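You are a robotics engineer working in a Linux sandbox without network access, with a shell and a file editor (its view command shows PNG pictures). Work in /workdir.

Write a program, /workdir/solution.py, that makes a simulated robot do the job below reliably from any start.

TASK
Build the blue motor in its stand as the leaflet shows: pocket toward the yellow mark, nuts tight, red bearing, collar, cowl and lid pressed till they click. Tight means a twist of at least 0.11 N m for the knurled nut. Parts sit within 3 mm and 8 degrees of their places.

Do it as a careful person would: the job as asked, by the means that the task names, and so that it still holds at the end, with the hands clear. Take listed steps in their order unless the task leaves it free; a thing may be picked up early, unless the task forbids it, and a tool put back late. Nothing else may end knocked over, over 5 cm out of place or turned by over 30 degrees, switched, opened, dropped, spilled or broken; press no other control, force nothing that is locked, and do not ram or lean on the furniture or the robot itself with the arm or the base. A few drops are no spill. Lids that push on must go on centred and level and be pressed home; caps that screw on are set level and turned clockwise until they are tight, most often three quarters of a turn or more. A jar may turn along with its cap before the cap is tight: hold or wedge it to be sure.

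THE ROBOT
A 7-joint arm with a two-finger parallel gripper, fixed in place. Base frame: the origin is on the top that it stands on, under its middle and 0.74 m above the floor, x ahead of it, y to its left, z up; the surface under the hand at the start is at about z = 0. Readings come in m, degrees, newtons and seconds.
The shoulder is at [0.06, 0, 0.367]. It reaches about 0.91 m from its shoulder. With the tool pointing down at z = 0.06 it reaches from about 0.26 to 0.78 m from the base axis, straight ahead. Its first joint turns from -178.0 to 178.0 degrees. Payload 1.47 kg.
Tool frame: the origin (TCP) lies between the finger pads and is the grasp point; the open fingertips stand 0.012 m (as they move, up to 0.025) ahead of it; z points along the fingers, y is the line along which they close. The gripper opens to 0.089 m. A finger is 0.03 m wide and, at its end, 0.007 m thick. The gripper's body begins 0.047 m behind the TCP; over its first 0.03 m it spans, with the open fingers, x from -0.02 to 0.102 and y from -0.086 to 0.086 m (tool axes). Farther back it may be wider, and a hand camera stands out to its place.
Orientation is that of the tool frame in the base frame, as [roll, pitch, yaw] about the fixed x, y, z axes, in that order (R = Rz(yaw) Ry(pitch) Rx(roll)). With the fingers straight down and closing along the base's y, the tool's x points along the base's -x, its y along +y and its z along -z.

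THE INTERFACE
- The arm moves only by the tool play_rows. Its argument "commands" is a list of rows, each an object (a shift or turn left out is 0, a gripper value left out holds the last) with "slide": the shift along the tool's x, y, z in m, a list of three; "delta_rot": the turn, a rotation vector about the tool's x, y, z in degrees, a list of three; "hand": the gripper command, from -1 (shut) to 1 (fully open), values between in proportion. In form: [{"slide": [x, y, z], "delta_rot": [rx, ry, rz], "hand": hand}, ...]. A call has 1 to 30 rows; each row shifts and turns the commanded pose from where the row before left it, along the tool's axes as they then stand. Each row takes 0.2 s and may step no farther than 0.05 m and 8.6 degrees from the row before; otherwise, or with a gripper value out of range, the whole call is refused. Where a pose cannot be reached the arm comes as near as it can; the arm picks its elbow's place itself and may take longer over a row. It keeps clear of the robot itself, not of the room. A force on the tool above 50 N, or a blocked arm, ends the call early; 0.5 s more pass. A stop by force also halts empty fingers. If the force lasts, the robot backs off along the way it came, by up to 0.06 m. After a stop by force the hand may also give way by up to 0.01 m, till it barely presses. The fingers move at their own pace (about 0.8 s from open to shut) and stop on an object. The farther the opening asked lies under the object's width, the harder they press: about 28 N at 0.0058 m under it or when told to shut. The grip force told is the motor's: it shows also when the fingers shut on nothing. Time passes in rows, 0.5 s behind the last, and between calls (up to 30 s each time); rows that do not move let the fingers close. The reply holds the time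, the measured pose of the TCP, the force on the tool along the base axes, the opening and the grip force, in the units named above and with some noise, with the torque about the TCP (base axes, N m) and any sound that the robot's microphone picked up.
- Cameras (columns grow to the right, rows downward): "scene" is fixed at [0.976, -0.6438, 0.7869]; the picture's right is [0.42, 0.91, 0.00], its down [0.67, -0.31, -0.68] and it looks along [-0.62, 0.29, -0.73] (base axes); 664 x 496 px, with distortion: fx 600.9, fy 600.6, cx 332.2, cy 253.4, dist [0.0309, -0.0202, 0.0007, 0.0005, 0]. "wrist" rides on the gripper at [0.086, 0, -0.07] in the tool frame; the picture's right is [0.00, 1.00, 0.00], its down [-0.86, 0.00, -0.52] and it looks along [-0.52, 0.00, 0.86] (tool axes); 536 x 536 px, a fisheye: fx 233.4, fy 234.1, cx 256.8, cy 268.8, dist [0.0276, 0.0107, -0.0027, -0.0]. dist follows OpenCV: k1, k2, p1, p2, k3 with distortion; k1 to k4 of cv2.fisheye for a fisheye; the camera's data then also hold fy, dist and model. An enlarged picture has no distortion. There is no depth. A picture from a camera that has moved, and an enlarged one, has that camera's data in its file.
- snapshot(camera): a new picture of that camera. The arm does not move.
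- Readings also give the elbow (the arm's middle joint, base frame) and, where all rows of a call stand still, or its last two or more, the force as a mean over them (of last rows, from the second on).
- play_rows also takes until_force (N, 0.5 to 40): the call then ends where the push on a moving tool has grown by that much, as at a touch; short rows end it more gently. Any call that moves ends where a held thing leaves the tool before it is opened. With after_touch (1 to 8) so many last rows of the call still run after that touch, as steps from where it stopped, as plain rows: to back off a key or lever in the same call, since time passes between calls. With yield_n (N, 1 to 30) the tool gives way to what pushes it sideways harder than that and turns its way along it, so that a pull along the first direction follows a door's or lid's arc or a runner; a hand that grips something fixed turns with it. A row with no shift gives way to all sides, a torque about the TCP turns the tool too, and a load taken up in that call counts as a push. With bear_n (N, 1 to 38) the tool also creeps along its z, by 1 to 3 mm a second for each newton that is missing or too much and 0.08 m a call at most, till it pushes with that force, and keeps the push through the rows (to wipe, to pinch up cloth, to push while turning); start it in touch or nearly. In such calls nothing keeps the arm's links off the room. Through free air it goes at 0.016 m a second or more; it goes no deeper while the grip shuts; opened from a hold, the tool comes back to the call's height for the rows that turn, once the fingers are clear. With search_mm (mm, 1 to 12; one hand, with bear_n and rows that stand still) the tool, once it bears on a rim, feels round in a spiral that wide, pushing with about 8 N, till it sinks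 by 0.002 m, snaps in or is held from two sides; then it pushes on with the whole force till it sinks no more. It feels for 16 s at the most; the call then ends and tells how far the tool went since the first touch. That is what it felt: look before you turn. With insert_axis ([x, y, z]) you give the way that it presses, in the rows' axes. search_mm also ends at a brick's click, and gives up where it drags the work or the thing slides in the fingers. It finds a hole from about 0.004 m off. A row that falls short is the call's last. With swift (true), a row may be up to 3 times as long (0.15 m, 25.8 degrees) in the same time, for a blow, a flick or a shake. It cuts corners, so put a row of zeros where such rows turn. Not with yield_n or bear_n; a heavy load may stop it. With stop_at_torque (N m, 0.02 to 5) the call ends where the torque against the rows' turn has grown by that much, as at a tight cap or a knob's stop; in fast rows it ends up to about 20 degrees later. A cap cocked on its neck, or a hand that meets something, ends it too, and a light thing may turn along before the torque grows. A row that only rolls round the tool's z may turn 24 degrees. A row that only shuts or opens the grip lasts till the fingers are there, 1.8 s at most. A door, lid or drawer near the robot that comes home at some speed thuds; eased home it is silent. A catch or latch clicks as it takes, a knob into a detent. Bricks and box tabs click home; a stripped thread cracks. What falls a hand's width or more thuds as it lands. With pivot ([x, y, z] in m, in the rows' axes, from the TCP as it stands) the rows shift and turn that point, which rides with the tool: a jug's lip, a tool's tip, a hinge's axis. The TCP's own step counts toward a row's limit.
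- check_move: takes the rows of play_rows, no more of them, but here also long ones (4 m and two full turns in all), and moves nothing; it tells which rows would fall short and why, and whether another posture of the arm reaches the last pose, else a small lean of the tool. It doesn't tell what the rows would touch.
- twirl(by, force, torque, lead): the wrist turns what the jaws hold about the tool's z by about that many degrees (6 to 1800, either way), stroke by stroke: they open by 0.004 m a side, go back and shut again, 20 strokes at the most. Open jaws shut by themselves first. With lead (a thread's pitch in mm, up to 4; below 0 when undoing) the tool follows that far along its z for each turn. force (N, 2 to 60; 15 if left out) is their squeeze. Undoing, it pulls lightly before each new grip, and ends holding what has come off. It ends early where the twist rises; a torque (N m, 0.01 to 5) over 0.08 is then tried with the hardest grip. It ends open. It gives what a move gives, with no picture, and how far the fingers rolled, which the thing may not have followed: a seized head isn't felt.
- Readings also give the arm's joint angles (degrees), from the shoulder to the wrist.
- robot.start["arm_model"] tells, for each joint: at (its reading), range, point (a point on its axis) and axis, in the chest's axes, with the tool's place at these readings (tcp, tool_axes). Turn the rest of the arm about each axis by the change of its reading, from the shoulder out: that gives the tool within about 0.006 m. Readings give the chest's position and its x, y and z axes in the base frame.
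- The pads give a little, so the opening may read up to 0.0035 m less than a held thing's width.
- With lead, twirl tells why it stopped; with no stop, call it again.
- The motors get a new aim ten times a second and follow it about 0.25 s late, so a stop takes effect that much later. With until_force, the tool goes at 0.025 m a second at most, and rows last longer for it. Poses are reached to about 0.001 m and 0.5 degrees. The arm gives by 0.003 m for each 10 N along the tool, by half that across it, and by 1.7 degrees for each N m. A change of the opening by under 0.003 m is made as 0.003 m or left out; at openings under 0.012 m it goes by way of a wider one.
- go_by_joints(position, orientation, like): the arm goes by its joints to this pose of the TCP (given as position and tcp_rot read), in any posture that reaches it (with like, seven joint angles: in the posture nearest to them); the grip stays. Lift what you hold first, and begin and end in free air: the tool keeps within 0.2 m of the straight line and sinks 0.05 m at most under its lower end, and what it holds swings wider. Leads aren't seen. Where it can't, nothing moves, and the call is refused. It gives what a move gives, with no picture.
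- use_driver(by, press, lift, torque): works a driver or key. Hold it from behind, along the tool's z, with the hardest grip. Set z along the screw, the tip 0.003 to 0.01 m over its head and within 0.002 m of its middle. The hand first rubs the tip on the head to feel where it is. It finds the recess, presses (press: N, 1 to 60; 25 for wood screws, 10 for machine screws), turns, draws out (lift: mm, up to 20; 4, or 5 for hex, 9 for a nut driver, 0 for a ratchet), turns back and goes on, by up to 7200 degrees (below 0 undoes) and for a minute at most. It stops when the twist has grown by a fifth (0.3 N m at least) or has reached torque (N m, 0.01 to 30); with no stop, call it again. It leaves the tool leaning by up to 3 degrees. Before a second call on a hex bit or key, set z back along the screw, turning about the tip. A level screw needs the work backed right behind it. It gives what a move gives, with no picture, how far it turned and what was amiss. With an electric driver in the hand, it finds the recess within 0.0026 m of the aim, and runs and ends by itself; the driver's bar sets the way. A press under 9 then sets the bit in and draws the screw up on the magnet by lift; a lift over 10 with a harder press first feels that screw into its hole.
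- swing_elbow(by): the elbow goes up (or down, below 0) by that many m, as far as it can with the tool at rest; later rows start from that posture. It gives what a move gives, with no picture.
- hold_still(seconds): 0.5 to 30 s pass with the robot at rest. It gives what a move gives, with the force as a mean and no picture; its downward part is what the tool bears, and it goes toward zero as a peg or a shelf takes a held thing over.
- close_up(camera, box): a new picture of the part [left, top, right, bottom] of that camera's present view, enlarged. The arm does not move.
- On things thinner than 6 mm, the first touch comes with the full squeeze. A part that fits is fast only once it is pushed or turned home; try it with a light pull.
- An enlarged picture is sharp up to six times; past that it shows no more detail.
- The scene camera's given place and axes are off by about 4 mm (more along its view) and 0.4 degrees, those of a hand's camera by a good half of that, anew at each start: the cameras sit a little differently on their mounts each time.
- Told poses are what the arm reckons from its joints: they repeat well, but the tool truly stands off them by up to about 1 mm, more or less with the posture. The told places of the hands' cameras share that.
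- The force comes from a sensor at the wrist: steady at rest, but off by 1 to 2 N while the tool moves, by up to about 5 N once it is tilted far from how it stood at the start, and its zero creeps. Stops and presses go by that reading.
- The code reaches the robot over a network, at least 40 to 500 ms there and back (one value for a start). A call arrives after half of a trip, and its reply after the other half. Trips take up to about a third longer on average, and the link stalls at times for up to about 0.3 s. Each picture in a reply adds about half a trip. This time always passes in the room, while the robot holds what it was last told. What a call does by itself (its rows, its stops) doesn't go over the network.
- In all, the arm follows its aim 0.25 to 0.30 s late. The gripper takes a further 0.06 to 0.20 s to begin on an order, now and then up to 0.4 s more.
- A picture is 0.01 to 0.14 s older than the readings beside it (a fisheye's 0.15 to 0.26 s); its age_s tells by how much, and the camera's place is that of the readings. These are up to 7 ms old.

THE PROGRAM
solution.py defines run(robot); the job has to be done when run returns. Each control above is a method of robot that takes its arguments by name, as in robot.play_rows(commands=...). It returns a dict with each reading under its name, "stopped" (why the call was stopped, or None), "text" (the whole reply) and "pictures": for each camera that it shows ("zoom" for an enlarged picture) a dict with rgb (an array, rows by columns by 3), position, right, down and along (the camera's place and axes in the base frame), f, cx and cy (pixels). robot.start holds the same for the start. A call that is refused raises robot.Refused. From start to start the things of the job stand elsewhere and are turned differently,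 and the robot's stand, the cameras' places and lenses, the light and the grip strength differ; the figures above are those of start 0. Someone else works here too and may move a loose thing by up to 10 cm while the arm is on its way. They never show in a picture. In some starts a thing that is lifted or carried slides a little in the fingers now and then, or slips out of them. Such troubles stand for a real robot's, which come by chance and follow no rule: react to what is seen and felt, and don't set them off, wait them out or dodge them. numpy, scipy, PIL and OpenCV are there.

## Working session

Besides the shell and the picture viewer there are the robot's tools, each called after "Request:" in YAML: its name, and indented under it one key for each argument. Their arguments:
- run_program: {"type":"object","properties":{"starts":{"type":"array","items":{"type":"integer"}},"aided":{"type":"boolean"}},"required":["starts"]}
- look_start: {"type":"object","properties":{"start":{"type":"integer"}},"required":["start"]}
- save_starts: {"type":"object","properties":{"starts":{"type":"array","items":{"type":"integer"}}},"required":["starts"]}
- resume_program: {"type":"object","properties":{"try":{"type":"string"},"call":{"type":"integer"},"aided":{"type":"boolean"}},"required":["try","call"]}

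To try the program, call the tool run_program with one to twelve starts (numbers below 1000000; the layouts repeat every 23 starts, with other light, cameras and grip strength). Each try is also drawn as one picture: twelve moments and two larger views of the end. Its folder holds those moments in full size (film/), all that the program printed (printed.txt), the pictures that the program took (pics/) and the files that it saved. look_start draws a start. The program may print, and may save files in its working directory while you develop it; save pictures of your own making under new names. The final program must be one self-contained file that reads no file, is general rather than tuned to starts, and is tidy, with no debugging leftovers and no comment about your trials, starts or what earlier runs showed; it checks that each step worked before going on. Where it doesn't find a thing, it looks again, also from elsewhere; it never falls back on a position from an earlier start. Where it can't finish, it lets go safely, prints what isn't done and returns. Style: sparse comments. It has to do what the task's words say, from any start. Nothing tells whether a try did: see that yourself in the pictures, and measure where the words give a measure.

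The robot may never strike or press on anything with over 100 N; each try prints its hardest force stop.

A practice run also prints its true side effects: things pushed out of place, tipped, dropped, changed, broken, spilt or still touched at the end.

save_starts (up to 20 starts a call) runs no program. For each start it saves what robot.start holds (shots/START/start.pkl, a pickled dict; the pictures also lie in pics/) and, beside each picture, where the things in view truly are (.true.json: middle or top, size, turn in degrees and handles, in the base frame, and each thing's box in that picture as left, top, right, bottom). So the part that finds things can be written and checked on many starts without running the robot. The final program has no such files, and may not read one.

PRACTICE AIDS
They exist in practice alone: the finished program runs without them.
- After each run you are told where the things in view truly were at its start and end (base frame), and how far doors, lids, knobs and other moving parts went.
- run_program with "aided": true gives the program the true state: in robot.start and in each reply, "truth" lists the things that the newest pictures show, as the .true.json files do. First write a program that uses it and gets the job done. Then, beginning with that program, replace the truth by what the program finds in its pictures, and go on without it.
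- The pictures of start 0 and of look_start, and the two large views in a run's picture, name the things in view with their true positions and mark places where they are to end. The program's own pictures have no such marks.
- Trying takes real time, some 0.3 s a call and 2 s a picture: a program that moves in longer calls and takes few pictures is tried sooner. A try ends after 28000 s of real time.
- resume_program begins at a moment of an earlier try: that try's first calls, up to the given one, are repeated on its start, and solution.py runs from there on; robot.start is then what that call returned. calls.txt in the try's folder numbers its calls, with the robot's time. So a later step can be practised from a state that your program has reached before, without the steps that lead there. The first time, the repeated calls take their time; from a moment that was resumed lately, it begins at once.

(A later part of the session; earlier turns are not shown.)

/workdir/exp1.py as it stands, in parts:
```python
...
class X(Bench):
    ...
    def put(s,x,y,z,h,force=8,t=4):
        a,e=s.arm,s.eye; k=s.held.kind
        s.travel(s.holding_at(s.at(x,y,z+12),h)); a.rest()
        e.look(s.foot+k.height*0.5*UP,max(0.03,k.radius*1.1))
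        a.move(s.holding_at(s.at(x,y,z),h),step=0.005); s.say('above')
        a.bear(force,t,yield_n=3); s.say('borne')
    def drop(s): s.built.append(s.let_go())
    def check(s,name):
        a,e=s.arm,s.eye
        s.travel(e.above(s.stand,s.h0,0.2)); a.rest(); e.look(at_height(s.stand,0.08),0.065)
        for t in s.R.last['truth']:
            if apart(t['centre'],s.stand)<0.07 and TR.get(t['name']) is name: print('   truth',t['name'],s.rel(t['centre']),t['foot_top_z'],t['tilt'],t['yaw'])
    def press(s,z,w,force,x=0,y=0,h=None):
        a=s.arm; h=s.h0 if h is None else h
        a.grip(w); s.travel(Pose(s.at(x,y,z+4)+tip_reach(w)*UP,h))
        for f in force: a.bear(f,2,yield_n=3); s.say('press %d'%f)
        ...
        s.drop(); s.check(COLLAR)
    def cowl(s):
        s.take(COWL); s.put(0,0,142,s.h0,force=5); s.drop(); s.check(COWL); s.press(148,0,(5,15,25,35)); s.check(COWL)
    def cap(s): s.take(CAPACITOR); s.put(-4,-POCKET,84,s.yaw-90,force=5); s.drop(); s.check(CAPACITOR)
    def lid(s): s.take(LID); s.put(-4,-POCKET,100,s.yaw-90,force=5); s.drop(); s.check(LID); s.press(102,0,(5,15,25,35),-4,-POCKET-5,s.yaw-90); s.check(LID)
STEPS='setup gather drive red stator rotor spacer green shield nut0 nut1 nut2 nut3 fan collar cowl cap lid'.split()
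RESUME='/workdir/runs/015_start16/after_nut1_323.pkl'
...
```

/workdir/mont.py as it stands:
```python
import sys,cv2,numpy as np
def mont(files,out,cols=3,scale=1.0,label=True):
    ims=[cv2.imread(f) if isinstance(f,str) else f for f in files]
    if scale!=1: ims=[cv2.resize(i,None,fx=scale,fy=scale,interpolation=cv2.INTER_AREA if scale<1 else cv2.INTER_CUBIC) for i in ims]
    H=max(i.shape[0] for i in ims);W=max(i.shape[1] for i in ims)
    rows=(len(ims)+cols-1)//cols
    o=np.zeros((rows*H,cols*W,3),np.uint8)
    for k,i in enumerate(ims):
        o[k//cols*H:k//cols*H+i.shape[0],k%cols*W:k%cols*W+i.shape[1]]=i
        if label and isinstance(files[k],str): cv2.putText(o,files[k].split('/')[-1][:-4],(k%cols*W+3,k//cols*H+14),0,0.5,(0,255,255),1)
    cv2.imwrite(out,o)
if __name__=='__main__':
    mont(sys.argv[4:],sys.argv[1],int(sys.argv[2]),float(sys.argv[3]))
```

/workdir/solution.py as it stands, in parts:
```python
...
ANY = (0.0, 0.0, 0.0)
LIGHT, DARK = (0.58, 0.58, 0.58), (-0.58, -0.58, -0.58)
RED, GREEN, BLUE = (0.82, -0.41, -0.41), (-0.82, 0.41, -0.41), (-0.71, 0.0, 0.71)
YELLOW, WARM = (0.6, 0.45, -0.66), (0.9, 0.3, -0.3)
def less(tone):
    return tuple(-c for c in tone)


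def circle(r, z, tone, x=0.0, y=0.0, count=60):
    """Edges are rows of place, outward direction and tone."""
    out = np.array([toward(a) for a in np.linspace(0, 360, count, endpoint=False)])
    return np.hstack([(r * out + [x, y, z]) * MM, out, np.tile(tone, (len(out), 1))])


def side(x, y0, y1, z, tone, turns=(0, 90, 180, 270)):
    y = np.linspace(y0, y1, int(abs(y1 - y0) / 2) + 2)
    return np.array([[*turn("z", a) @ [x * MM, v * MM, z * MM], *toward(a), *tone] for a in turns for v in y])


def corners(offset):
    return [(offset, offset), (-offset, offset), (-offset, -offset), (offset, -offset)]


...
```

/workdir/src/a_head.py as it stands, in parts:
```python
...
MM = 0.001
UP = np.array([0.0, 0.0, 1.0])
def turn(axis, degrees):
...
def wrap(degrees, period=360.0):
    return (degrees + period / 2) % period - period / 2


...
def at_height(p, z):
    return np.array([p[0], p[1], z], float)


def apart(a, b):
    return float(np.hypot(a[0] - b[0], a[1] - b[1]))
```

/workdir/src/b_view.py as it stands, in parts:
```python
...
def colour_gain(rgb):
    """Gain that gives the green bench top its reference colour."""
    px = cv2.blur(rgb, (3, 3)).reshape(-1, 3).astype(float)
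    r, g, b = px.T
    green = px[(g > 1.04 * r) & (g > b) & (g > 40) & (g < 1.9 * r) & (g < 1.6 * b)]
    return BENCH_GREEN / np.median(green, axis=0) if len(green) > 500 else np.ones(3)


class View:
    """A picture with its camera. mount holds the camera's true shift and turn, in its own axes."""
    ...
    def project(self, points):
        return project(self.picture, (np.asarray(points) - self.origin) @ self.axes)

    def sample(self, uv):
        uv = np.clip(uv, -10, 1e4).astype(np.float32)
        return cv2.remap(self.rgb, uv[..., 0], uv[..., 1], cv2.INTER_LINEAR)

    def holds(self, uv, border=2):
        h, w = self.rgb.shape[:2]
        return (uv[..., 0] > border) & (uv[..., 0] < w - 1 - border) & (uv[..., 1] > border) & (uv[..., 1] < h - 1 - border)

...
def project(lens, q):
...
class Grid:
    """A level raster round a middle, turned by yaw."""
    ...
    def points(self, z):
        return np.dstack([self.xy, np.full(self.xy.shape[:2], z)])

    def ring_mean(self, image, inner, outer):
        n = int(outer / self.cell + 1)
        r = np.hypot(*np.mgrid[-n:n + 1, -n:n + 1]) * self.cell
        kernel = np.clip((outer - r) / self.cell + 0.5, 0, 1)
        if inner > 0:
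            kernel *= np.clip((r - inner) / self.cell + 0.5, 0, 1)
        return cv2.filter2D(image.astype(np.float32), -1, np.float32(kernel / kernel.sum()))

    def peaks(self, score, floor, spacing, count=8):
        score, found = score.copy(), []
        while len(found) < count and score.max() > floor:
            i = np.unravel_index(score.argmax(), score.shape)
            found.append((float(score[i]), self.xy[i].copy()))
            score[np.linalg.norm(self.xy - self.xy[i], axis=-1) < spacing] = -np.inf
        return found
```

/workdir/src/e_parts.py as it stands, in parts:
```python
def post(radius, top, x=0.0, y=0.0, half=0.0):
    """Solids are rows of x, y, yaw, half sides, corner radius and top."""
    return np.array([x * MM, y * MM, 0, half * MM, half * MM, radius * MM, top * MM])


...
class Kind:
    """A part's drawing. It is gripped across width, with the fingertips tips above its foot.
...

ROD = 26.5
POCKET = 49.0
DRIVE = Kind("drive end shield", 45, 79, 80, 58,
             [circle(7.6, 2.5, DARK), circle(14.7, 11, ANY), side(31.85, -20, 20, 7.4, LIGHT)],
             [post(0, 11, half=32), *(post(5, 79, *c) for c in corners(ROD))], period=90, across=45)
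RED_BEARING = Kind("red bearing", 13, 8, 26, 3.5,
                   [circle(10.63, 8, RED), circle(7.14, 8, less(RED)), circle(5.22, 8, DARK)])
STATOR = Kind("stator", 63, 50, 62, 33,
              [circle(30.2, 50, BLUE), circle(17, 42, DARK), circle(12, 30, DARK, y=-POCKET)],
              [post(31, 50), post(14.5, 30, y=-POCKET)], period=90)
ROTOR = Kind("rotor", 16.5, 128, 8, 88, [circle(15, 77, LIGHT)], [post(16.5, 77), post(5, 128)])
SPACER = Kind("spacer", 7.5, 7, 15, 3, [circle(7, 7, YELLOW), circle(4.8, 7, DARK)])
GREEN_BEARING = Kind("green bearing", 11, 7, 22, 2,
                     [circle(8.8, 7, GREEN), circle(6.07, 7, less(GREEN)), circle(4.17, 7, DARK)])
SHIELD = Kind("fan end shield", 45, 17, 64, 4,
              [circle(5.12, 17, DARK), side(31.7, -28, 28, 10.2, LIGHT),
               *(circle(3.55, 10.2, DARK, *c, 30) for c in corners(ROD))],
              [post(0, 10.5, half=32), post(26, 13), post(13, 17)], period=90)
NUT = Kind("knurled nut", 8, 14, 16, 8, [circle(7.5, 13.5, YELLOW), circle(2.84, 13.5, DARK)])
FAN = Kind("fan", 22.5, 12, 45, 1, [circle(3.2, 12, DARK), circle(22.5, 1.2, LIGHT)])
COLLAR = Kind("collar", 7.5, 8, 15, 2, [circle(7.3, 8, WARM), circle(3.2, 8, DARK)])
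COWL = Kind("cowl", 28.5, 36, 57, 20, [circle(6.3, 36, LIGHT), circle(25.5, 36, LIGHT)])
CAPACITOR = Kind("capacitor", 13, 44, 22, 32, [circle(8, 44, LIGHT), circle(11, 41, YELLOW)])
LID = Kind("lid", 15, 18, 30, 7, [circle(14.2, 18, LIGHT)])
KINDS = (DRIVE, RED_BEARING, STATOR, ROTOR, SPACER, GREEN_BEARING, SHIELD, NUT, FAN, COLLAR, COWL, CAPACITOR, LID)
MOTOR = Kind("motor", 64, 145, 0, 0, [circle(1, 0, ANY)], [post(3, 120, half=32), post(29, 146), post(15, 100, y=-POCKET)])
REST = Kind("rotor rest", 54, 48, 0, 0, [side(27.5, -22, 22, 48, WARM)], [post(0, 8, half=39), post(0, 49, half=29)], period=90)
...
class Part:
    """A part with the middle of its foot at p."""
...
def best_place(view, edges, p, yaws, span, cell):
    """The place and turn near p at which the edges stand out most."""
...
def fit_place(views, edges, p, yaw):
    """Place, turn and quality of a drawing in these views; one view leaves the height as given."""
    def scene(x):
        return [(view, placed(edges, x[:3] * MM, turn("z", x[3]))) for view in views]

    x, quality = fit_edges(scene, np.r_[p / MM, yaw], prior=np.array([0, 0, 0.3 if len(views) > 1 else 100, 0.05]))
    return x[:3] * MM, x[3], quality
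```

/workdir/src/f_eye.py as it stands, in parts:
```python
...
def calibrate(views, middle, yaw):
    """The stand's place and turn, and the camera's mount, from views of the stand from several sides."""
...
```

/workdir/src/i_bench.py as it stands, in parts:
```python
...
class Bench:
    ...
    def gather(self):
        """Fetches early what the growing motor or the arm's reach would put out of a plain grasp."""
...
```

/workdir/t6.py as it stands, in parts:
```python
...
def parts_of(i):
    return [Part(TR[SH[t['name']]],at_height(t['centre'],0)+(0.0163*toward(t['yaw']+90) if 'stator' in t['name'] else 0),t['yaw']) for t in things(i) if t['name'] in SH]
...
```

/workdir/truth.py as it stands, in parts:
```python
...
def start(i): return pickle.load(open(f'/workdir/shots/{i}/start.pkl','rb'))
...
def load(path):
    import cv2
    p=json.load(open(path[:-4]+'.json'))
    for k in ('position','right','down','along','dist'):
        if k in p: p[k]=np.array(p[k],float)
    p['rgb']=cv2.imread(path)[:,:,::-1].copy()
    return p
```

View /workdir/v/a.png

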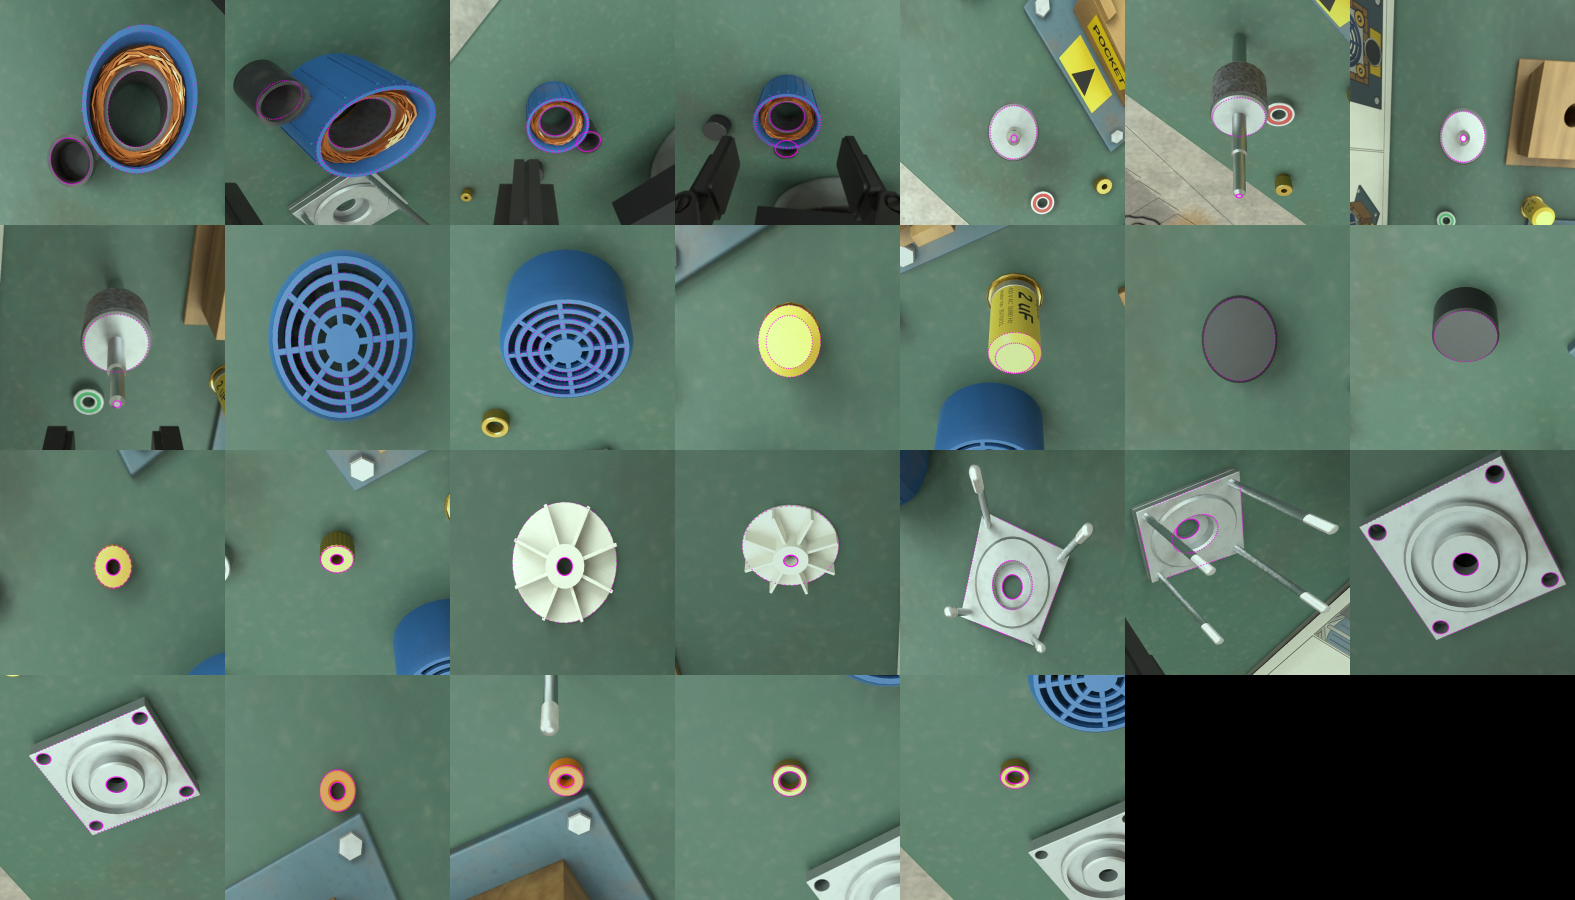

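```bash
cd /workdir && python3 - <<'EOF'
s=open('src/e_parts.py').read()
a=s.index('ROD = 26.5'); b=s.index('KINDS = (')
s=s[:a]+'''ROD = 26.5
POCKET = 49.5
DRIVE = Kind("drive end shield", 45, 79, 80, 58,
             [circle(7.6, 4, DARK), circle(14.7, 12.2, ANY), side(31.85, -20, 20, 9, LIGHT)],
             [post(0, 12, half=32), *(post(5, 79, *c) for c in corners(ROD))], period=90, across=45)
RED_BEARING = Kind("red bearing", 13, 8, 26, 4,
                   [circle(10.63, 8, RED), circle(7.14, 8, less(RED)), circle(5.22, 8, DARK)])
STATOR = Kind("stator", 64, 50, 62, 34,
              [circle(31, 50, BLUE), circle(28.6, 50, DARK), circle(17.2, 38.3, DARK), circle(13.1, 31, DARK, y=-POCKET)],
              [post(31.5, 50), post(15, 31, y=-POCKET)], period=90)
ROTOR = Kind("rotor", 16.5, 128, 8, 88, [circle(14.5, 80, LIGHT), circle(1.35, 128, LIGHT, count=12)],
             [post(16.5, 80), post(5, 128)])
SPACER = Kind("spacer", 7.5, 7, 15, 3.5, [circle(7.4, 6.3, YELLOW), circle(4.26, 6.3, DARK)])
GREEN_BEARING = Kind("green bearing", 11, 7, 22, 2,
                     [circle(8.8, 7, GREEN), circle(6.07, 7, less(GREEN)), circle(4.17, 7, DARK)])
SHIELD = Kind("fan end shield", 45, 17, 64, 4.5,
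              [circle(5.13, 17, DARK), side(31.85, -28, 28, 10.7, LIGHT), *(circle(3.6, 10.7, DARK, *c, 30) for c in corners(ROD))],
              [post(0, 11, half=32), post(26, 14), post(13, 17)], period=90)
NUT = Kind("knurled nut", 8, 14, 16, 8, [circle(7.4, 14, YELLOW), circle(2.8, 14, DARK)])
FAN = Kind("fan", 22.5, 12.5, 44, 1, [circle(3.2, 12.4, DARK), circle(22.5, 1.7, LIGHT)])
COLLAR = Kind("collar", 7.5, 8, 15, 2.5, [circle(7.5, 7.5, WARM), circle(3.18, 7.5, DARK)])
COWL = Kind("cowl", 28.5, 36, 57, 20, [*(circle(r, 36.3, LIGHT) for r in (11.6, 16.6, 21.5)),
                                        *(circle(r, 36.3, DARK) for r in (14.3, 19.3, 24.3))])
CAPACITOR = Kind("capacitor", 13, 44, 22, 32, [circle(8, 44.2, LIGHT), circle(11, 41.3, YELLOW)])
LID = Kind("lid", 15, 18, 30, 7, [circle(14, 18, LIGHT)])
'''+s[b:]
open('src/e_parts.py','w').write(s)
s=open('exp1.py').read()
s=s.replace("fan collar cowl cap lid'","fan collar collar2 cowl cap lid'").replace("    def cowl(s):","    def collar2(s): s.press(137,0.0085,(5,15,25,35),0.8,-0.8); s.check(COLLAR)\n    def cowl(s):")
import re
s=re.sub(r"RESUME='.*'","RESUME='/workdir/runs/016_start16/after_collar_447.pkl'",s)
s=s.replace("s.put(0,0,142,s.h0,force=5); s.drop(); s.check(COWL); s.press(148,","s.put(0.8,-0.8,142,s.h0,force=5); s.drop(); s.check(COWL); s.press(150,")
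s=s.replace("s.put(-4,-POCKET,84,","s.put(-3.6,-POCKET-0.6,84,").replace("s.put(-4,-POCKET,100,","s.put(-3.6,-POCKET-0.6,102,")
open('exp1.py','w').write(s)
EOF
cat src/[a-y]_*.py exp1.py > solution.py; python3 -c "import solution"
```

```text
(no output)
```

Request:
resume_program:
  try: "runs/016_start16"
  call: 447
  aided: true

```text
start 16: the program ran to its end; ended at 1534 s after 100 calls; force stops 0; side effects: none; picture: runs/017_start16/film.png
truly, at the start (base frame, m): drive end shield middle [0.272, -0.028, 0.04], turned -84.0 degrees; blue motor stator middle [0.118, -0.222, 0.025], turned -173.0 degrees; cage rotor middle [0.592, 0.019, 0.064], turned -143.0 degrees; bearing spacer middle [0.376, -0.14, 0.004], turned -94.0 degrees; green sealed bearing middle [0.509, 0.035, 0.004], turned 16.0 degrees; fan end shield middle [0.584, -0.224, 0.009], turned -65.0 degrees; cooling fan middle [0.385, -0.014, 0.006], turned 167.0 degrees; little yellow capacitor middle [0.527, -0.063, 0.022], turned 73.0 degrees; red sealed bearing middle [0.322, -0.177, 0.004], turned 131.0 degrees; knurled nut middle [0.299, -0.228, 0.007], turned -62.0 degrees; knurled nut middle [0.324, -0.284, 0.007], turned -35.0 degrees; knurled nut middle [0.479, -0.252, 0.007], turned -70.0 degrees; knurled nut middle [0.658, -0.179, 0.007], turned 84.0 degrees; fan collar middle [0.375, -0.196, 0.004], turned 49.0 degrees; blue fan cowl middle [0.7, -0.253, 0.018], turned -134.0 degrees; pocket lid middle [0.202, -0.189, 0.009], turned 86.0 degrees
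truly, at the end (base frame, m): drive end shield middle [0.45, -0.125, 0.08], turned -90.0 degrees; blue motor stator middle [0.449, -0.141, 0.074], turned -5.0 degrees; fan end shield middle [0.451, -0.124, 0.105], turned -1.0 degrees; cooling fan middle [0.451, -0.125, 0.121], turned 121.0 degrees; knurled nut middle [0.424, -0.098, 0.114], turned -37.0 degrees; knurled nut middle [0.424, -0.151, 0.114], turned 4.0 degrees; knurled nut middle [0.477, -0.098, 0.114], turned 108.0 degrees; knurled nut middle [0.477, -0.151, 0.114], turned 61.0 degrees; fan collar middle [0.451, -0.125, 0.131], turned 80.0 degrees; blue fan cowl middle [0.451, -0.124, 0.125], turned -112.0 degrees; pocket lid middle [0.446, -0.173, 0.092], turned 56.0 degrees; rotor rest middle [0.61, -0.065, 0.024], turned 0.0 degrees; leaflet middle [0.525, 0.197, 0.133], turned -9.0 degrees
[451] press 5: tips [  1.2  -1.3 136.6] w 7.6 mean force: [-0.42, 1.18, 4.02]
[452] press 15: tips [  1.7  -1.  136.3] w 7.6 mean force: [-2.44, 1.98, 13.97]
[453] press 25: tips [  1.1  -1.  135.1] w 7.6 mean force: [-3.71, 2.23, 23.65] | heard: snap
[454] press 35: tips [  0.5  -0.7 135.1] w 8.0 mean force: [-3.57, 2.23, 33.7]
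   truth fan collar [  1.4  -1.4 131. ] [0.127, 0.135] 0 80.0
[469] lift cowl True True tilt 0 roll 0 w 56.8 [-0.  -0.1  0. ] [-0.6 -0.  41.8] 
[474] above: foot [  0.8  -1.4 142. ] w 56.8 
[475] borne: foot [  0.7  -0.6 108.1] w 56.8 mean force: [-0.83, 1.29, 0.98]
   truth blue fan cowl [  1.4  -1.4 126. ] [0.108, 0.144] 0 -112.0
[484] press 5: tips [ -0.3  -0.6 144.2] w 0.0 mean force: [-1.43, 1.35, 3.04]
[485] press 15: tips [ -0.3  -0.5 143.9] w 0.0 mean force: [-3.03, 2.01, 13.67]
[486] press 25: tips [ -0.6  -0.2 142.8] w 0.0 mean force: [-3.36, 2.14, 23.44] | heard: snap
[487] press 35: tips [ -0.5  -0.3 142.6] w 0.0 mean force: [-2.97, 1.95, 34.01]
   truth blue fan cowl [  1.4  -0.4 125. ] [0.107, 0.143] 0 -112.0
[502] lift capacitor True True tilt 0 roll 20 w 21.6 [ 0.1 -0.4  0. ] [-0.4  0.  57.5] 
[507] above: foot [ -3.  -50.4  83.9] w 21.6 
[508] borne: foot [ -2.9 -49.9  52.8] w 21.6 mean force: [-0.59, 1.25, 1.42]
   truth little yellow capacitor [ -3.7 -50.3  75. ] [0.053, 0.097] 0 -30.0
[526] lift lid True True tilt 0 roll 0 w 30.0 [-0.  -0.2  0. ] [ 0.4  0.  31.4] 
[531] above: foot [ -3.5 -50.1 101.4] w 30.0 
[532] borne: foot [ -3.2 -49.1  85.7] w 30.0 mean force: [-0.61, 0.02, 2.45]
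   truth pocket lid [ -3.7 -49.3  93. ] [0.084, 0.102] 0 56.0
[541] press 5: tips [ -3.5 -55.7 102.5] w 0.0 mean force: [-1.19, 0.43, 4.15]
[542] press 15: tips [ -3.7 -55.8 101.1] w 0.0 mean force: [-3.49, 1.13, 13.76] | heard: snap
[543] press 25: tips [ -3.6 -58.1 100.2] w 0.0 mean force: [-3.65, 0.01, 23.63]
[544] press 35: tips [ -3.4 -62.6  98.6] w 0.0 mean force: [-3.11, -2.53, 33.03]
   truth pocket lid [ -3.7 -49.3  92. ] [0.083, 0.101] 0 56.0
```

```bash
cd /workdir; head -14 runs/017_start16/printed.txt | cut -c1-200; cd runs/017_start16/pics; python3 ../../../mont.py ../../../v/a.png 5 0.55 $(ls *zoom.png | tail -15)
```

```text
[451] press 5: tips [  1.2  -1.3 136.6] w 7.6 mean force: [-0.42, 1.18, 4.02]
[452] press 15: tips [  1.7  -1.  136.3] w 7.6 mean force: [-2.44, 1.98, 13.97]
[453] press 25: tips [  1.1  -1.  135.1] w 7.6 mean force: [-3.71, 2.23, 23.65] | heard: snap
[454] press 35: tips [  0.5  -0.7 135.1] w 8.0 mean force: [-3.57, 2.23, 33.7]
   truth fan collar [  1.4  -1.4 131. ] [0.127, 0.135] 0 80.0
[469] lift cowl True True tilt 0 roll 0 w 56.8 [-0.  -0.1  0. ] [-0.6 -0.  41.8] 
[474] above: foot [  0.8  -1.4 142. ] w 56.8 
[475] borne: foot [  0.7  -0.6 108.1] w 56.8 mean force: [-0.83, 1.29, 0.98]
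   truth blue fan cowl [  1.4  -1.4 126. ] [0.108, 0.144] 0 -112.0
[484] press 5: tips [ -0.3  -0.6 144.2] w 0.0 mean force: [-1.43, 1.35, 3.04]
[485] press 15: tips [ -0.3  -0.5 143.9] w 0.0 mean force: [-3.03, 2.01, 13.67]
[486] press 25: tips [ -0.6  -0.2 142.8] w 0.0 mean force: [-3.36, 2.14, 23.44] | heard: snap
[487] press 35: tips [ -0.5  -0.3 142.6] w 0.0 mean force: [-2.97, 1.95, 34.01]
   truth blue fan cowl [  1.4  -0.4 125. ] [0.107, 0.143] 0 -112.0
```

View /workdir/v/a.png

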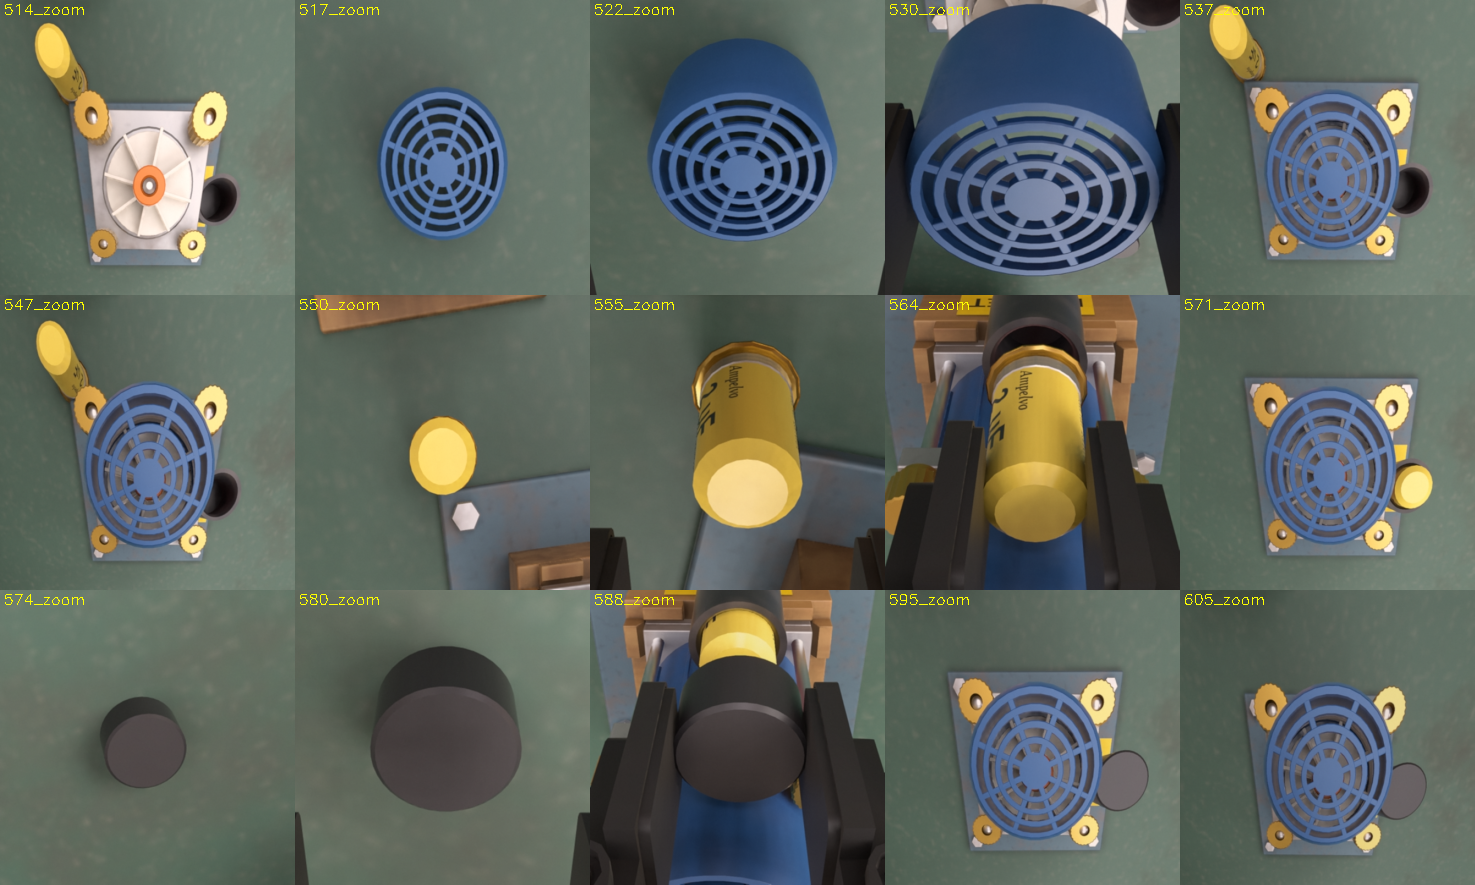

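```bash
cd /workdir && cat > src/h_find.py <<'EOF'
# What each part looks like from above: colour, height, inner and outer radius (mm), and whether the colour is there.
LOOKS = {
    DRIVE: [("white", 12, 16, 25, 1), ("white", 9, 28, 31, 1), ("white", 4, 0, 4.5, 0), ("white", 9, 48, 54, 0), ("white", 4, 9, 12, 1)],
    RED_BEARING: [("red", 8, 7.8, 10, 1), ("red", 8, 0, 5, 0), ("red", 8, 12.5, 16, 0)],
    STATOR: [("orange", 44, 20, 24, 1), ("blue", 50, 28.5, 31, 1), ("orange", 44, 0, 12, 0)],
    ROTOR: [("white", 80, 6, 13.5, 1), ("white", 80, 17, 21, 0)],
    SPACER: [("yellow", 7, 5, 7, 1), ("yellow", 7, 0, 3.8, 0), ("yellow", 7, 9, 12, 0)],
    GREEN_BEARING: [("green", 7, 6.6, 8.3, 1), ("green", 7, 0, 5, 0), ("green", 7, 10, 14, 0)],
    SHIELD: [("white", 13, 7, 31, 1), ("white", 17, 0, 4, 0), ("white", 11, 48, 54, 0), ("bench", 17, 0, 4, 0)],
    NUT: [("yellow", 14, 3.4, 6.8, 1), ("yellow", 14, 0, 2, 0), ("yellow", 14, 9, 12, 0)],
    FAN: [("white", 8, 5, 20, 1), ("white", 8, 26, 30, 0)],
    COLLAR: [("orange", 8, 4.2, 7, 1), ("orange", 8, 0, 2, 0), ("orange", 8, 10, 13, 0)],
    COWL: [("blue", 36, 0, 6, 1), ("blue", 36, 24.5, 27, 1), ("blue", 36, 33, 38, 0)],
    CAPACITOR: [("yellow", 44, 0, 3, 1), ("yellow", 44, 3, 9.5, 1), ("yellow", 44, 13.5, 17, 0)],
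    LID: [("grey", 18, 0, 12.5, 1), ("grey", 18, 18, 22, 0), ("dark", 18, 0, 12.5, 0)],
    REST: [("wood", 48, 9, 26, 1), ("wood", 48, 0, 4, 0), ("wood", 8, 58, 66, 0)],
}


def ramp(x, low, high):
    return np.clip((x - low) / (high - low), 0, 1)


def colours(rgb):
    """How much each pixel is of each colour."""
    hue, saturation, value = np.moveaxis(cv2.cvtColor(rgb, cv2.COLOR_RGB2HSV), -1, 0)

    def tint(middle, spread):
        return ramp(np.abs(wrap(hue - middle)), spread + 6, spread)

    return {"red": tint(0, 14) * ramp(saturation, 0.2, 0.35),
            "orange": tint(24, 11) * ramp(saturation, 0.35, 0.5) * ramp(value, 60, 110),
            "yellow": tint(52, 13) * ramp(saturation, 0.15, 0.3) * ramp(value, 100, 140),
            "wood": tint(33, 10) * ramp(saturation, 0.25, 0.35) * ramp(value, 70, 100),
            "green": tint(142, 16) * ramp(saturation, 0.28, 0.38) * ramp(value, 110, 135),
            "blue": tint(212, 14) * ramp(saturation, 0.28, 0.4),
            "white": ramp(saturation, 0.28, 0.18) * ramp(rgb.min(-1), 105, 130),
            "grey": np.maximum(ramp(saturation, 0.16, 0.1), 1 - tint(144, 35)) * ramp(saturation, 0.3, 0.2) * ramp(value, 160, 135),
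            "dark": ramp(value, 50, 35),
            "bench": tint(144, 28) * ramp(saturation, 0.08, 0.13) * ramp(saturation, 0.45, 0.38) * ramp(value, 50, 70)}


def likeness(view, grid, kinds):
    """For each kind, how well its look fits at each cell of the grid."""
    shares = colours(view.rgb)
    pixels = cache(lambda z: np.clip(view.project(grid.points(z * MM)), -9, 1e4).astype(np.float32))
    plan = cache(lambda colour, z: cv2.remap(shares[colour].astype(np.float32), pixels(z), None, cv2.INTER_LINEAR))
    scores = {}
    for kind in kinds:
        scores[kind] = view.holds(pixels(LOOKS[kind][0][1]), 8).astype(np.float32)
        for colour, z, inner, outer, there in LOOKS[kind]:
            share = grid.ring_mean(plan(colour, z), inner * MM, outer * MM)
            scores[kind] *= share if there else 1 - share
    return scores


def sight(view, kind, p, span=2 * MM):
    """The part of this kind that fits best at p, and the quality of the fit."""
    yaws = np.arange(0, 360 if kind is STATOR else kind.period or 1, 3)
    if kind.period:
        p, _ = best_place(view, kind.edges, p, yaws[::3], span + 2 * MM, 1.5 * MM)
    p, yaw, quality = fit_place([view], kind.edges, *best_place(view, kind.edges, p, yaws, span, 0.75 * MM))
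    return Part(kind, at_height(p, 0), yaw), quality


def spot_parts(view, grid, allowed):
    """Scores and parts that may stand in this view."""
    found = []
    for kind, score in likeness(view, grid, LOOKS).items():
        for like, xy in grid.peaks(score * allowed, 0.15, max(0.012, 0.7 * kind.radius), 7 if kind in (NUT, SPACER) else 3):
            part, quality = sight(view, kind, at_height(xy, 0))
            found.append((np.sqrt(like) * quality, part))
    return found
EOF
cat > t10.py <<'EOF'
from t6 import *
import time
L=pickle.load(open('layouts.pkl','rb'))
for d in sorted(glob.glob('runs/011_*')):
    i=int(d.split('start')[1]); S,yaw,g,log=pickle.load(open(d+'/gather.pkl','rb'))
    S,yaw,M,q=calibrate([View(l[4],g) for l in log if l[0]=='cal'],at_height(S,0),yaw)
    P=parts_of(i)+[Part(REST,S+turn('z',yaw)@[0.16,0.065,0],yaw)]; hit={id(p):[] for p in P}; false=[]; t=time.time()
    for l in log:
        if l[0]!='survey': continue
        v=View(l[4],g,M); G=Grid(l[1],0.2,0.2,MM,yaw); q=(G.points(0)-S)@turn('z',yaw)
        ok=(np.abs(q[...,:2]).max(-1)>0.069)&(q[...,1]<0.215)&(q[...,1]>-0.235)
        for s,p in spot_parts(v,G,ok):
            m=[x for x in P if x.kind is p.kind and apart(x.p,p.p)<0.006]
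            if m: hit[id(m[0])].append('%.2f'%s+('/%.0f'%wrap(p.yaw-m[0].yaw,360 if p.kind is STATOR else 90) if p.kind.period else ''))
            elif s>0.15: n=min(P,key=lambda x:apart(x.p,p.p)); false.append(f'{p.kind.name[:6]} {s:.2f}@{n.kind.name[:6]}+{apart(n.p,p.p)*1000:.0f}')
    print(i,'%.0fs'%(time.time()-t),'; '.join(p.kind.name[:6]+' '+' '.join(hit[id(p)]) for p in P)); print('   FALSE',false)
EOF
python3 t10.py
```

```text
0 7s drive  0.19/-0 0.62/-0 0.24/-0 0.50/-0; stator 0.22/-2 0.60/-1; rotor 0.65; spacer ; green  0.23 0.95; fan en 0.32/0; fan 0.61 0.33; capaci ; red be 0.21; knurle ; knurle ; knurle 0.33; knurle ; collar 0.77 0.17 0.84; cowl 0.27 0.64 0.13; lid 0.43 0.15; rotor  0.45/-0 0.25/-0
   FALSE ['spacer 0.21@collar+1', 'knurle 0.29@collar+4', 'rotor 0.17@drive +16', 'rotor 0.16@drive +49', 'spacer 0.20@collar+1', 'spacer 0.17@stator+36', 'spacer 0.15@stator+32', 'fan en 0.18@drive +8', 'knurle 0.41@collar+4', 'fan 0.22@drive +23', 'collar 0.18@stator+25', 'spacer 0.38@collar+1', 'spacer 0.18@knurle+2', 'knurle 0.47@collar+1', 'fan 0.27@rotor+20', 'rotor 0.24@drive +33', 'rotor 0.20@fan+38', 'rotor 0.15@drive +122', 'spacer 0.35@collar+1', 'knurle 0.62@collar+1', 'capaci 0.19@capaci+9', 'drive  0.54@fan en+1', 'rotor 0.15@fan en+16', 'rotor 0.18@fan en+13', 'fan 0.16@fan en+24', 'rotor  0.44@rotor +8', 'rotor 0.17@fan+54', 'rotor  0.18@rotor +40']
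42 8s drive  0.70/-1 0.34/-1; stator 0.36/-3 0.63/-1 0.15/-1 0.22/-1; rotor 0.39 0.50; spacer 0.23 0.51; green  0.23 0.88; fan en 0.30/-2; fan 0.52 0.46; capaci 0.53; red be 0.47; knurle 0.22 0.24 0.43; knurle ; knurle 0.59 0.37 0.50; knurle ; collar 0.79 0.23; cowl 1.00 1.00; lid 0.62 0.07 0.63; rotor  0.45/0 0.47/-1
   FALSE ['lid 0.20@stator+51', 'rotor  0.17@stator+5', 'rotor 0.22@knurle+229', 'spacer 0.21@knurle+3', 'lid 0.26@stator+51', 'rotor  0.21@stator+5', 'drive  0.29@fan en+0', 'rotor 0.20@drive +43', 'spacer 0.31@collar+0', 'spacer 0.25@knurle+3', 'fan en 0.21@drive +2', 'knurle 0.72@spacer+3', 'knurle 0.66@collar+2', 'rotor 0.17@fan+36', 'spacer 0.23@collar+1', 'spacer 0.22@knurle+3', 'spacer 0.21@knurle+3', 'knurle 0.43@spacer+2', 'knurle 0.44@collar+2', 'capaci 0.21@capaci+12', 'rotor  0.45@rotor +8', 'spacer 0.43@collar+1', 'knurle 0.52@collar+3', 'fan 0.23@rotor+18', 'spacer 0.42@collar+1', 'knurle 0.48@collar+3', 'fan 0.22@rotor+16']
6 8s drive  0.82/0 0.42/0 0.39/1 0.37/0; stator 0.37/-2 0.50/-2; rotor 0.33 0.37 0.31; spacer 0.25 0.96; green  ; fan en 0.23/2 0.34/0; fan 0.37 0.42; capaci ; red be 0.87 0.87; knurle 0.51 0.56; knurle ; knurle ; knurle 0.55; collar 0.28; cowl 1.00; lid 1.00 0.34 0.02; rotor  0.43/-0 0.44/-0 0.50/0
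   FALSE ['rotor 0.20@drive +32', 'spacer 0.21@knurle+3', 'rotor 0.17@drive +26', 'spacer 0.19@knurle+3', 'fan 0.25@rotor+47', 'collar 0.23@stator+42', 'capaci 0.24@knurle+12', 'lid 0.23@rotor+17', 'lid 0.17@rotor+21', 'rotor 0.17@drive +30', 'spacer 0.35@collar+3', 'knurle 0.87@collar+4', 'knurle 0.85@spacer+3', 'lid 0.19@rotor+20', 'rotor 0.16@drive +31', 'spacer 0.21@knurle+4', 'knurle 0.44@spacer+2', 'knurle 0.15@rotor +146', 'fan 0.26@rotor+39', 'drive  0.26@fan en+2', 'spacer 0.21@collar+2', 'knurle 0.28@collar+6', 'drive  0.43@fan en+1', 'rotor 0.20@fan+27', 'rotor 0.16@fan en+18', 'lid 0.17@rotor +155', 'rotor  0.16@rotor +57']
```

```bash
cd /workdir && cat > t11.py <<'EOF'
from t6 import *
D={}
for d in sorted(glob.glob('runs/011_*')):
    i=int(d.split('start')[1]); S,yaw,g,log=pickle.load(open(d+'/gather.pkl','rb'))
    S,yaw,M,q=calibrate([View(l[4],g) for l in log if l[0]=='cal'],at_height(S,0),yaw)
    D[i]=(S,yaw,[View(l[4],g,M) for l in log if l[0]=='survey'],g)
if __name__=='__main__':
    mont([np.clip(v.rgb,0,255).astype(np.uint8)[:,:,::-1].copy() for i in D for v in D[i][2][:4]],'v/a.png',4,0.75)
    R={}
    for i in range(43):
        for c,pic in start(i)['pictures'].items():
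            v=View(pic,colour_gain(pic['rgb']))
            hsv=cv2.cvtColor(v.rgb,cv2.COLOR_RGB2HSV)
    for i,(S,yaw,VS,g) in D.items():
        print(i,g)
        for p in parts_of(i):
            col,z,r0,r1,_=LOOKS[p.kind][0]
            if p.kind is CAPACITOR: r0,r1=3,7
            for v in VS:
                if not v.holds(v.project(p.p+z*MM*UP),30): continue
                q,ql=sight(v,p.kind,p.p,4*MM)
                px=v.sample(v.project(circle((r0+r1)/2,z,ANY)[None,:,:3]+q.p))
                R.setdefault(p.kind.name,[]).append('%d:%.0f/%.2f/%.0f q%.1f'%(i,*cv2.cvtColor(np.median(px,1,keepdims=True),cv2.COLOR_RGB2HSV)[0,0],ql))
    for k in R: print(k,' '.join(R[k][:14]))
EOF
python3 t11.py
```

```text
0 [0.948 1.034 0.981]
42 [0.92  1.089 1.118]
6 [0.767 0.836 0.788]
drive end shield 0:139/0.08/167 q0.3 0:139/0.08/178 q0.7 0:152/0.09/177 q0.4 0:151/0.09/199 q0.6 42:170/0.10/247 q0.7 42:173/0.11/245 q0.4 6:141/0.09/212 q0.8 6:139/0.08/213 q0.4 6:139/0.08/213 q0.4
stator 0:27/0.43/134 q0.3 0:28/0.63/150 q0.7 0:19/0.35/125 q0.2 42:31/0.61/169 q0.4 42:29/0.62/184 q0.7 42:27/0.48/161 q0.2 6:28/0.60/131 q0.4 6:28/0.63/131 q0.6 6:26/0.41/123 q0.2
rotor 0:155/0.10/219 q0.7 0:157/0.09/248 q0.5 42:154/0.08/199 q0.5 6:133/0.08/175 q0.3 6:134/0.08/170 q0.4
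spacer 0:71/0.32/227 q1.0 0:77/0.25/233 q0.5 42:49/0.55/198 q1.0 42:51/0.46/160 q0.6 42:60/0.34/134 q0.3 42:63/0.31/126 q0.3 6:51/0.47/185 q1.0
green bearing 0:143/0.35/180 q0.5 0:142/0.48/174 q1.0 42:143/0.31/189 q0.5 42:140/0.44/183 q0.9 42:151/0.24/213 q0.1 42:151/0.22/221 q0.1 6:144/0.27/199 q0.3 6:150/0.13/212 q0.1
fan end shield 0:158/0.09/227 q0.3 42:165/0.10/227 q0.3 42:166/0.10/221 q0.2 6:163/0.12/194 q0.4 6:139/0.08/213 q0.3 6:153/0.11/211 q0.3
fan 0:98/0.11/191 q0.6 42:96/0.10/186 q0.5 42:96/0.10/196 q0.4 6:128/0.08/212 q0.4
capacitor 0:74/0.37/228 q0.4 0:75/0.35/249 q1.0 0:75/0.33/248 q0.4 0:76/0.32/228 q0.7 42:63/0.54/224 q0.6 42:62/0.55/236 q0.3 6:72/0.42/213 q0.1 6:71/0.45/213 q0.5
red bearing 0:5/0.45/167 q0.7 0:15/0.18/186 q0.2 42:4/0.64/189 q0.9 42:6/0.55/163 q0.5 42:12/0.27/165 q0.2 6:7/0.49/179 q0.9 6:6/0.52/189 q0.9 6:35/0.10/178 q0.2
knurled nut 0:75/0.32/228 q0.5 0:75/0.34/248 q0.8 0:91/0.17/254 q0.2 0:76/0.30/230 q0.6 0:79/0.26/231 q0.5 0:106/0.12/247 q0.3 0:70/0.39/221 q0.7 0:75/0.31/250 q0.5 0:75/0.32/230 q0.5 0:104/0.12/234 q0.4 42:74/0.36/243 q0.4 42:71/0.38/243 q0.6 42:69/0.39/219 q0.5 42:62/0.45/217 q0.5
collar 0:34/0.67/220 q1.0 0:36/0.50/194 q0.3 0:35/0.61/225 q0.8 42:36/0.45/218 q0.9 42:35/0.48/220 q1.0 42:38/0.39/209 q0.5 6:51/0.37/195 q0.6 6:74/0.25/204 q0.5
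cowl 0:209/0.49/179 q1.0 0:209/0.47/197 q0.7 42:209/0.50/182 q0.8 42:210/0.46/192 q1.0 42:210/0.47/198 q1.0 6:209/0.56/168 q1.0
lid 0:152/0.09/101 q0.4 0:155/0.09/113 q0.7 42:150/0.08/111 q1.0 42:154/0.08/130 q0.5 6:152/0.09/119 q1.0 6:141/0.08/142 q0.5
```

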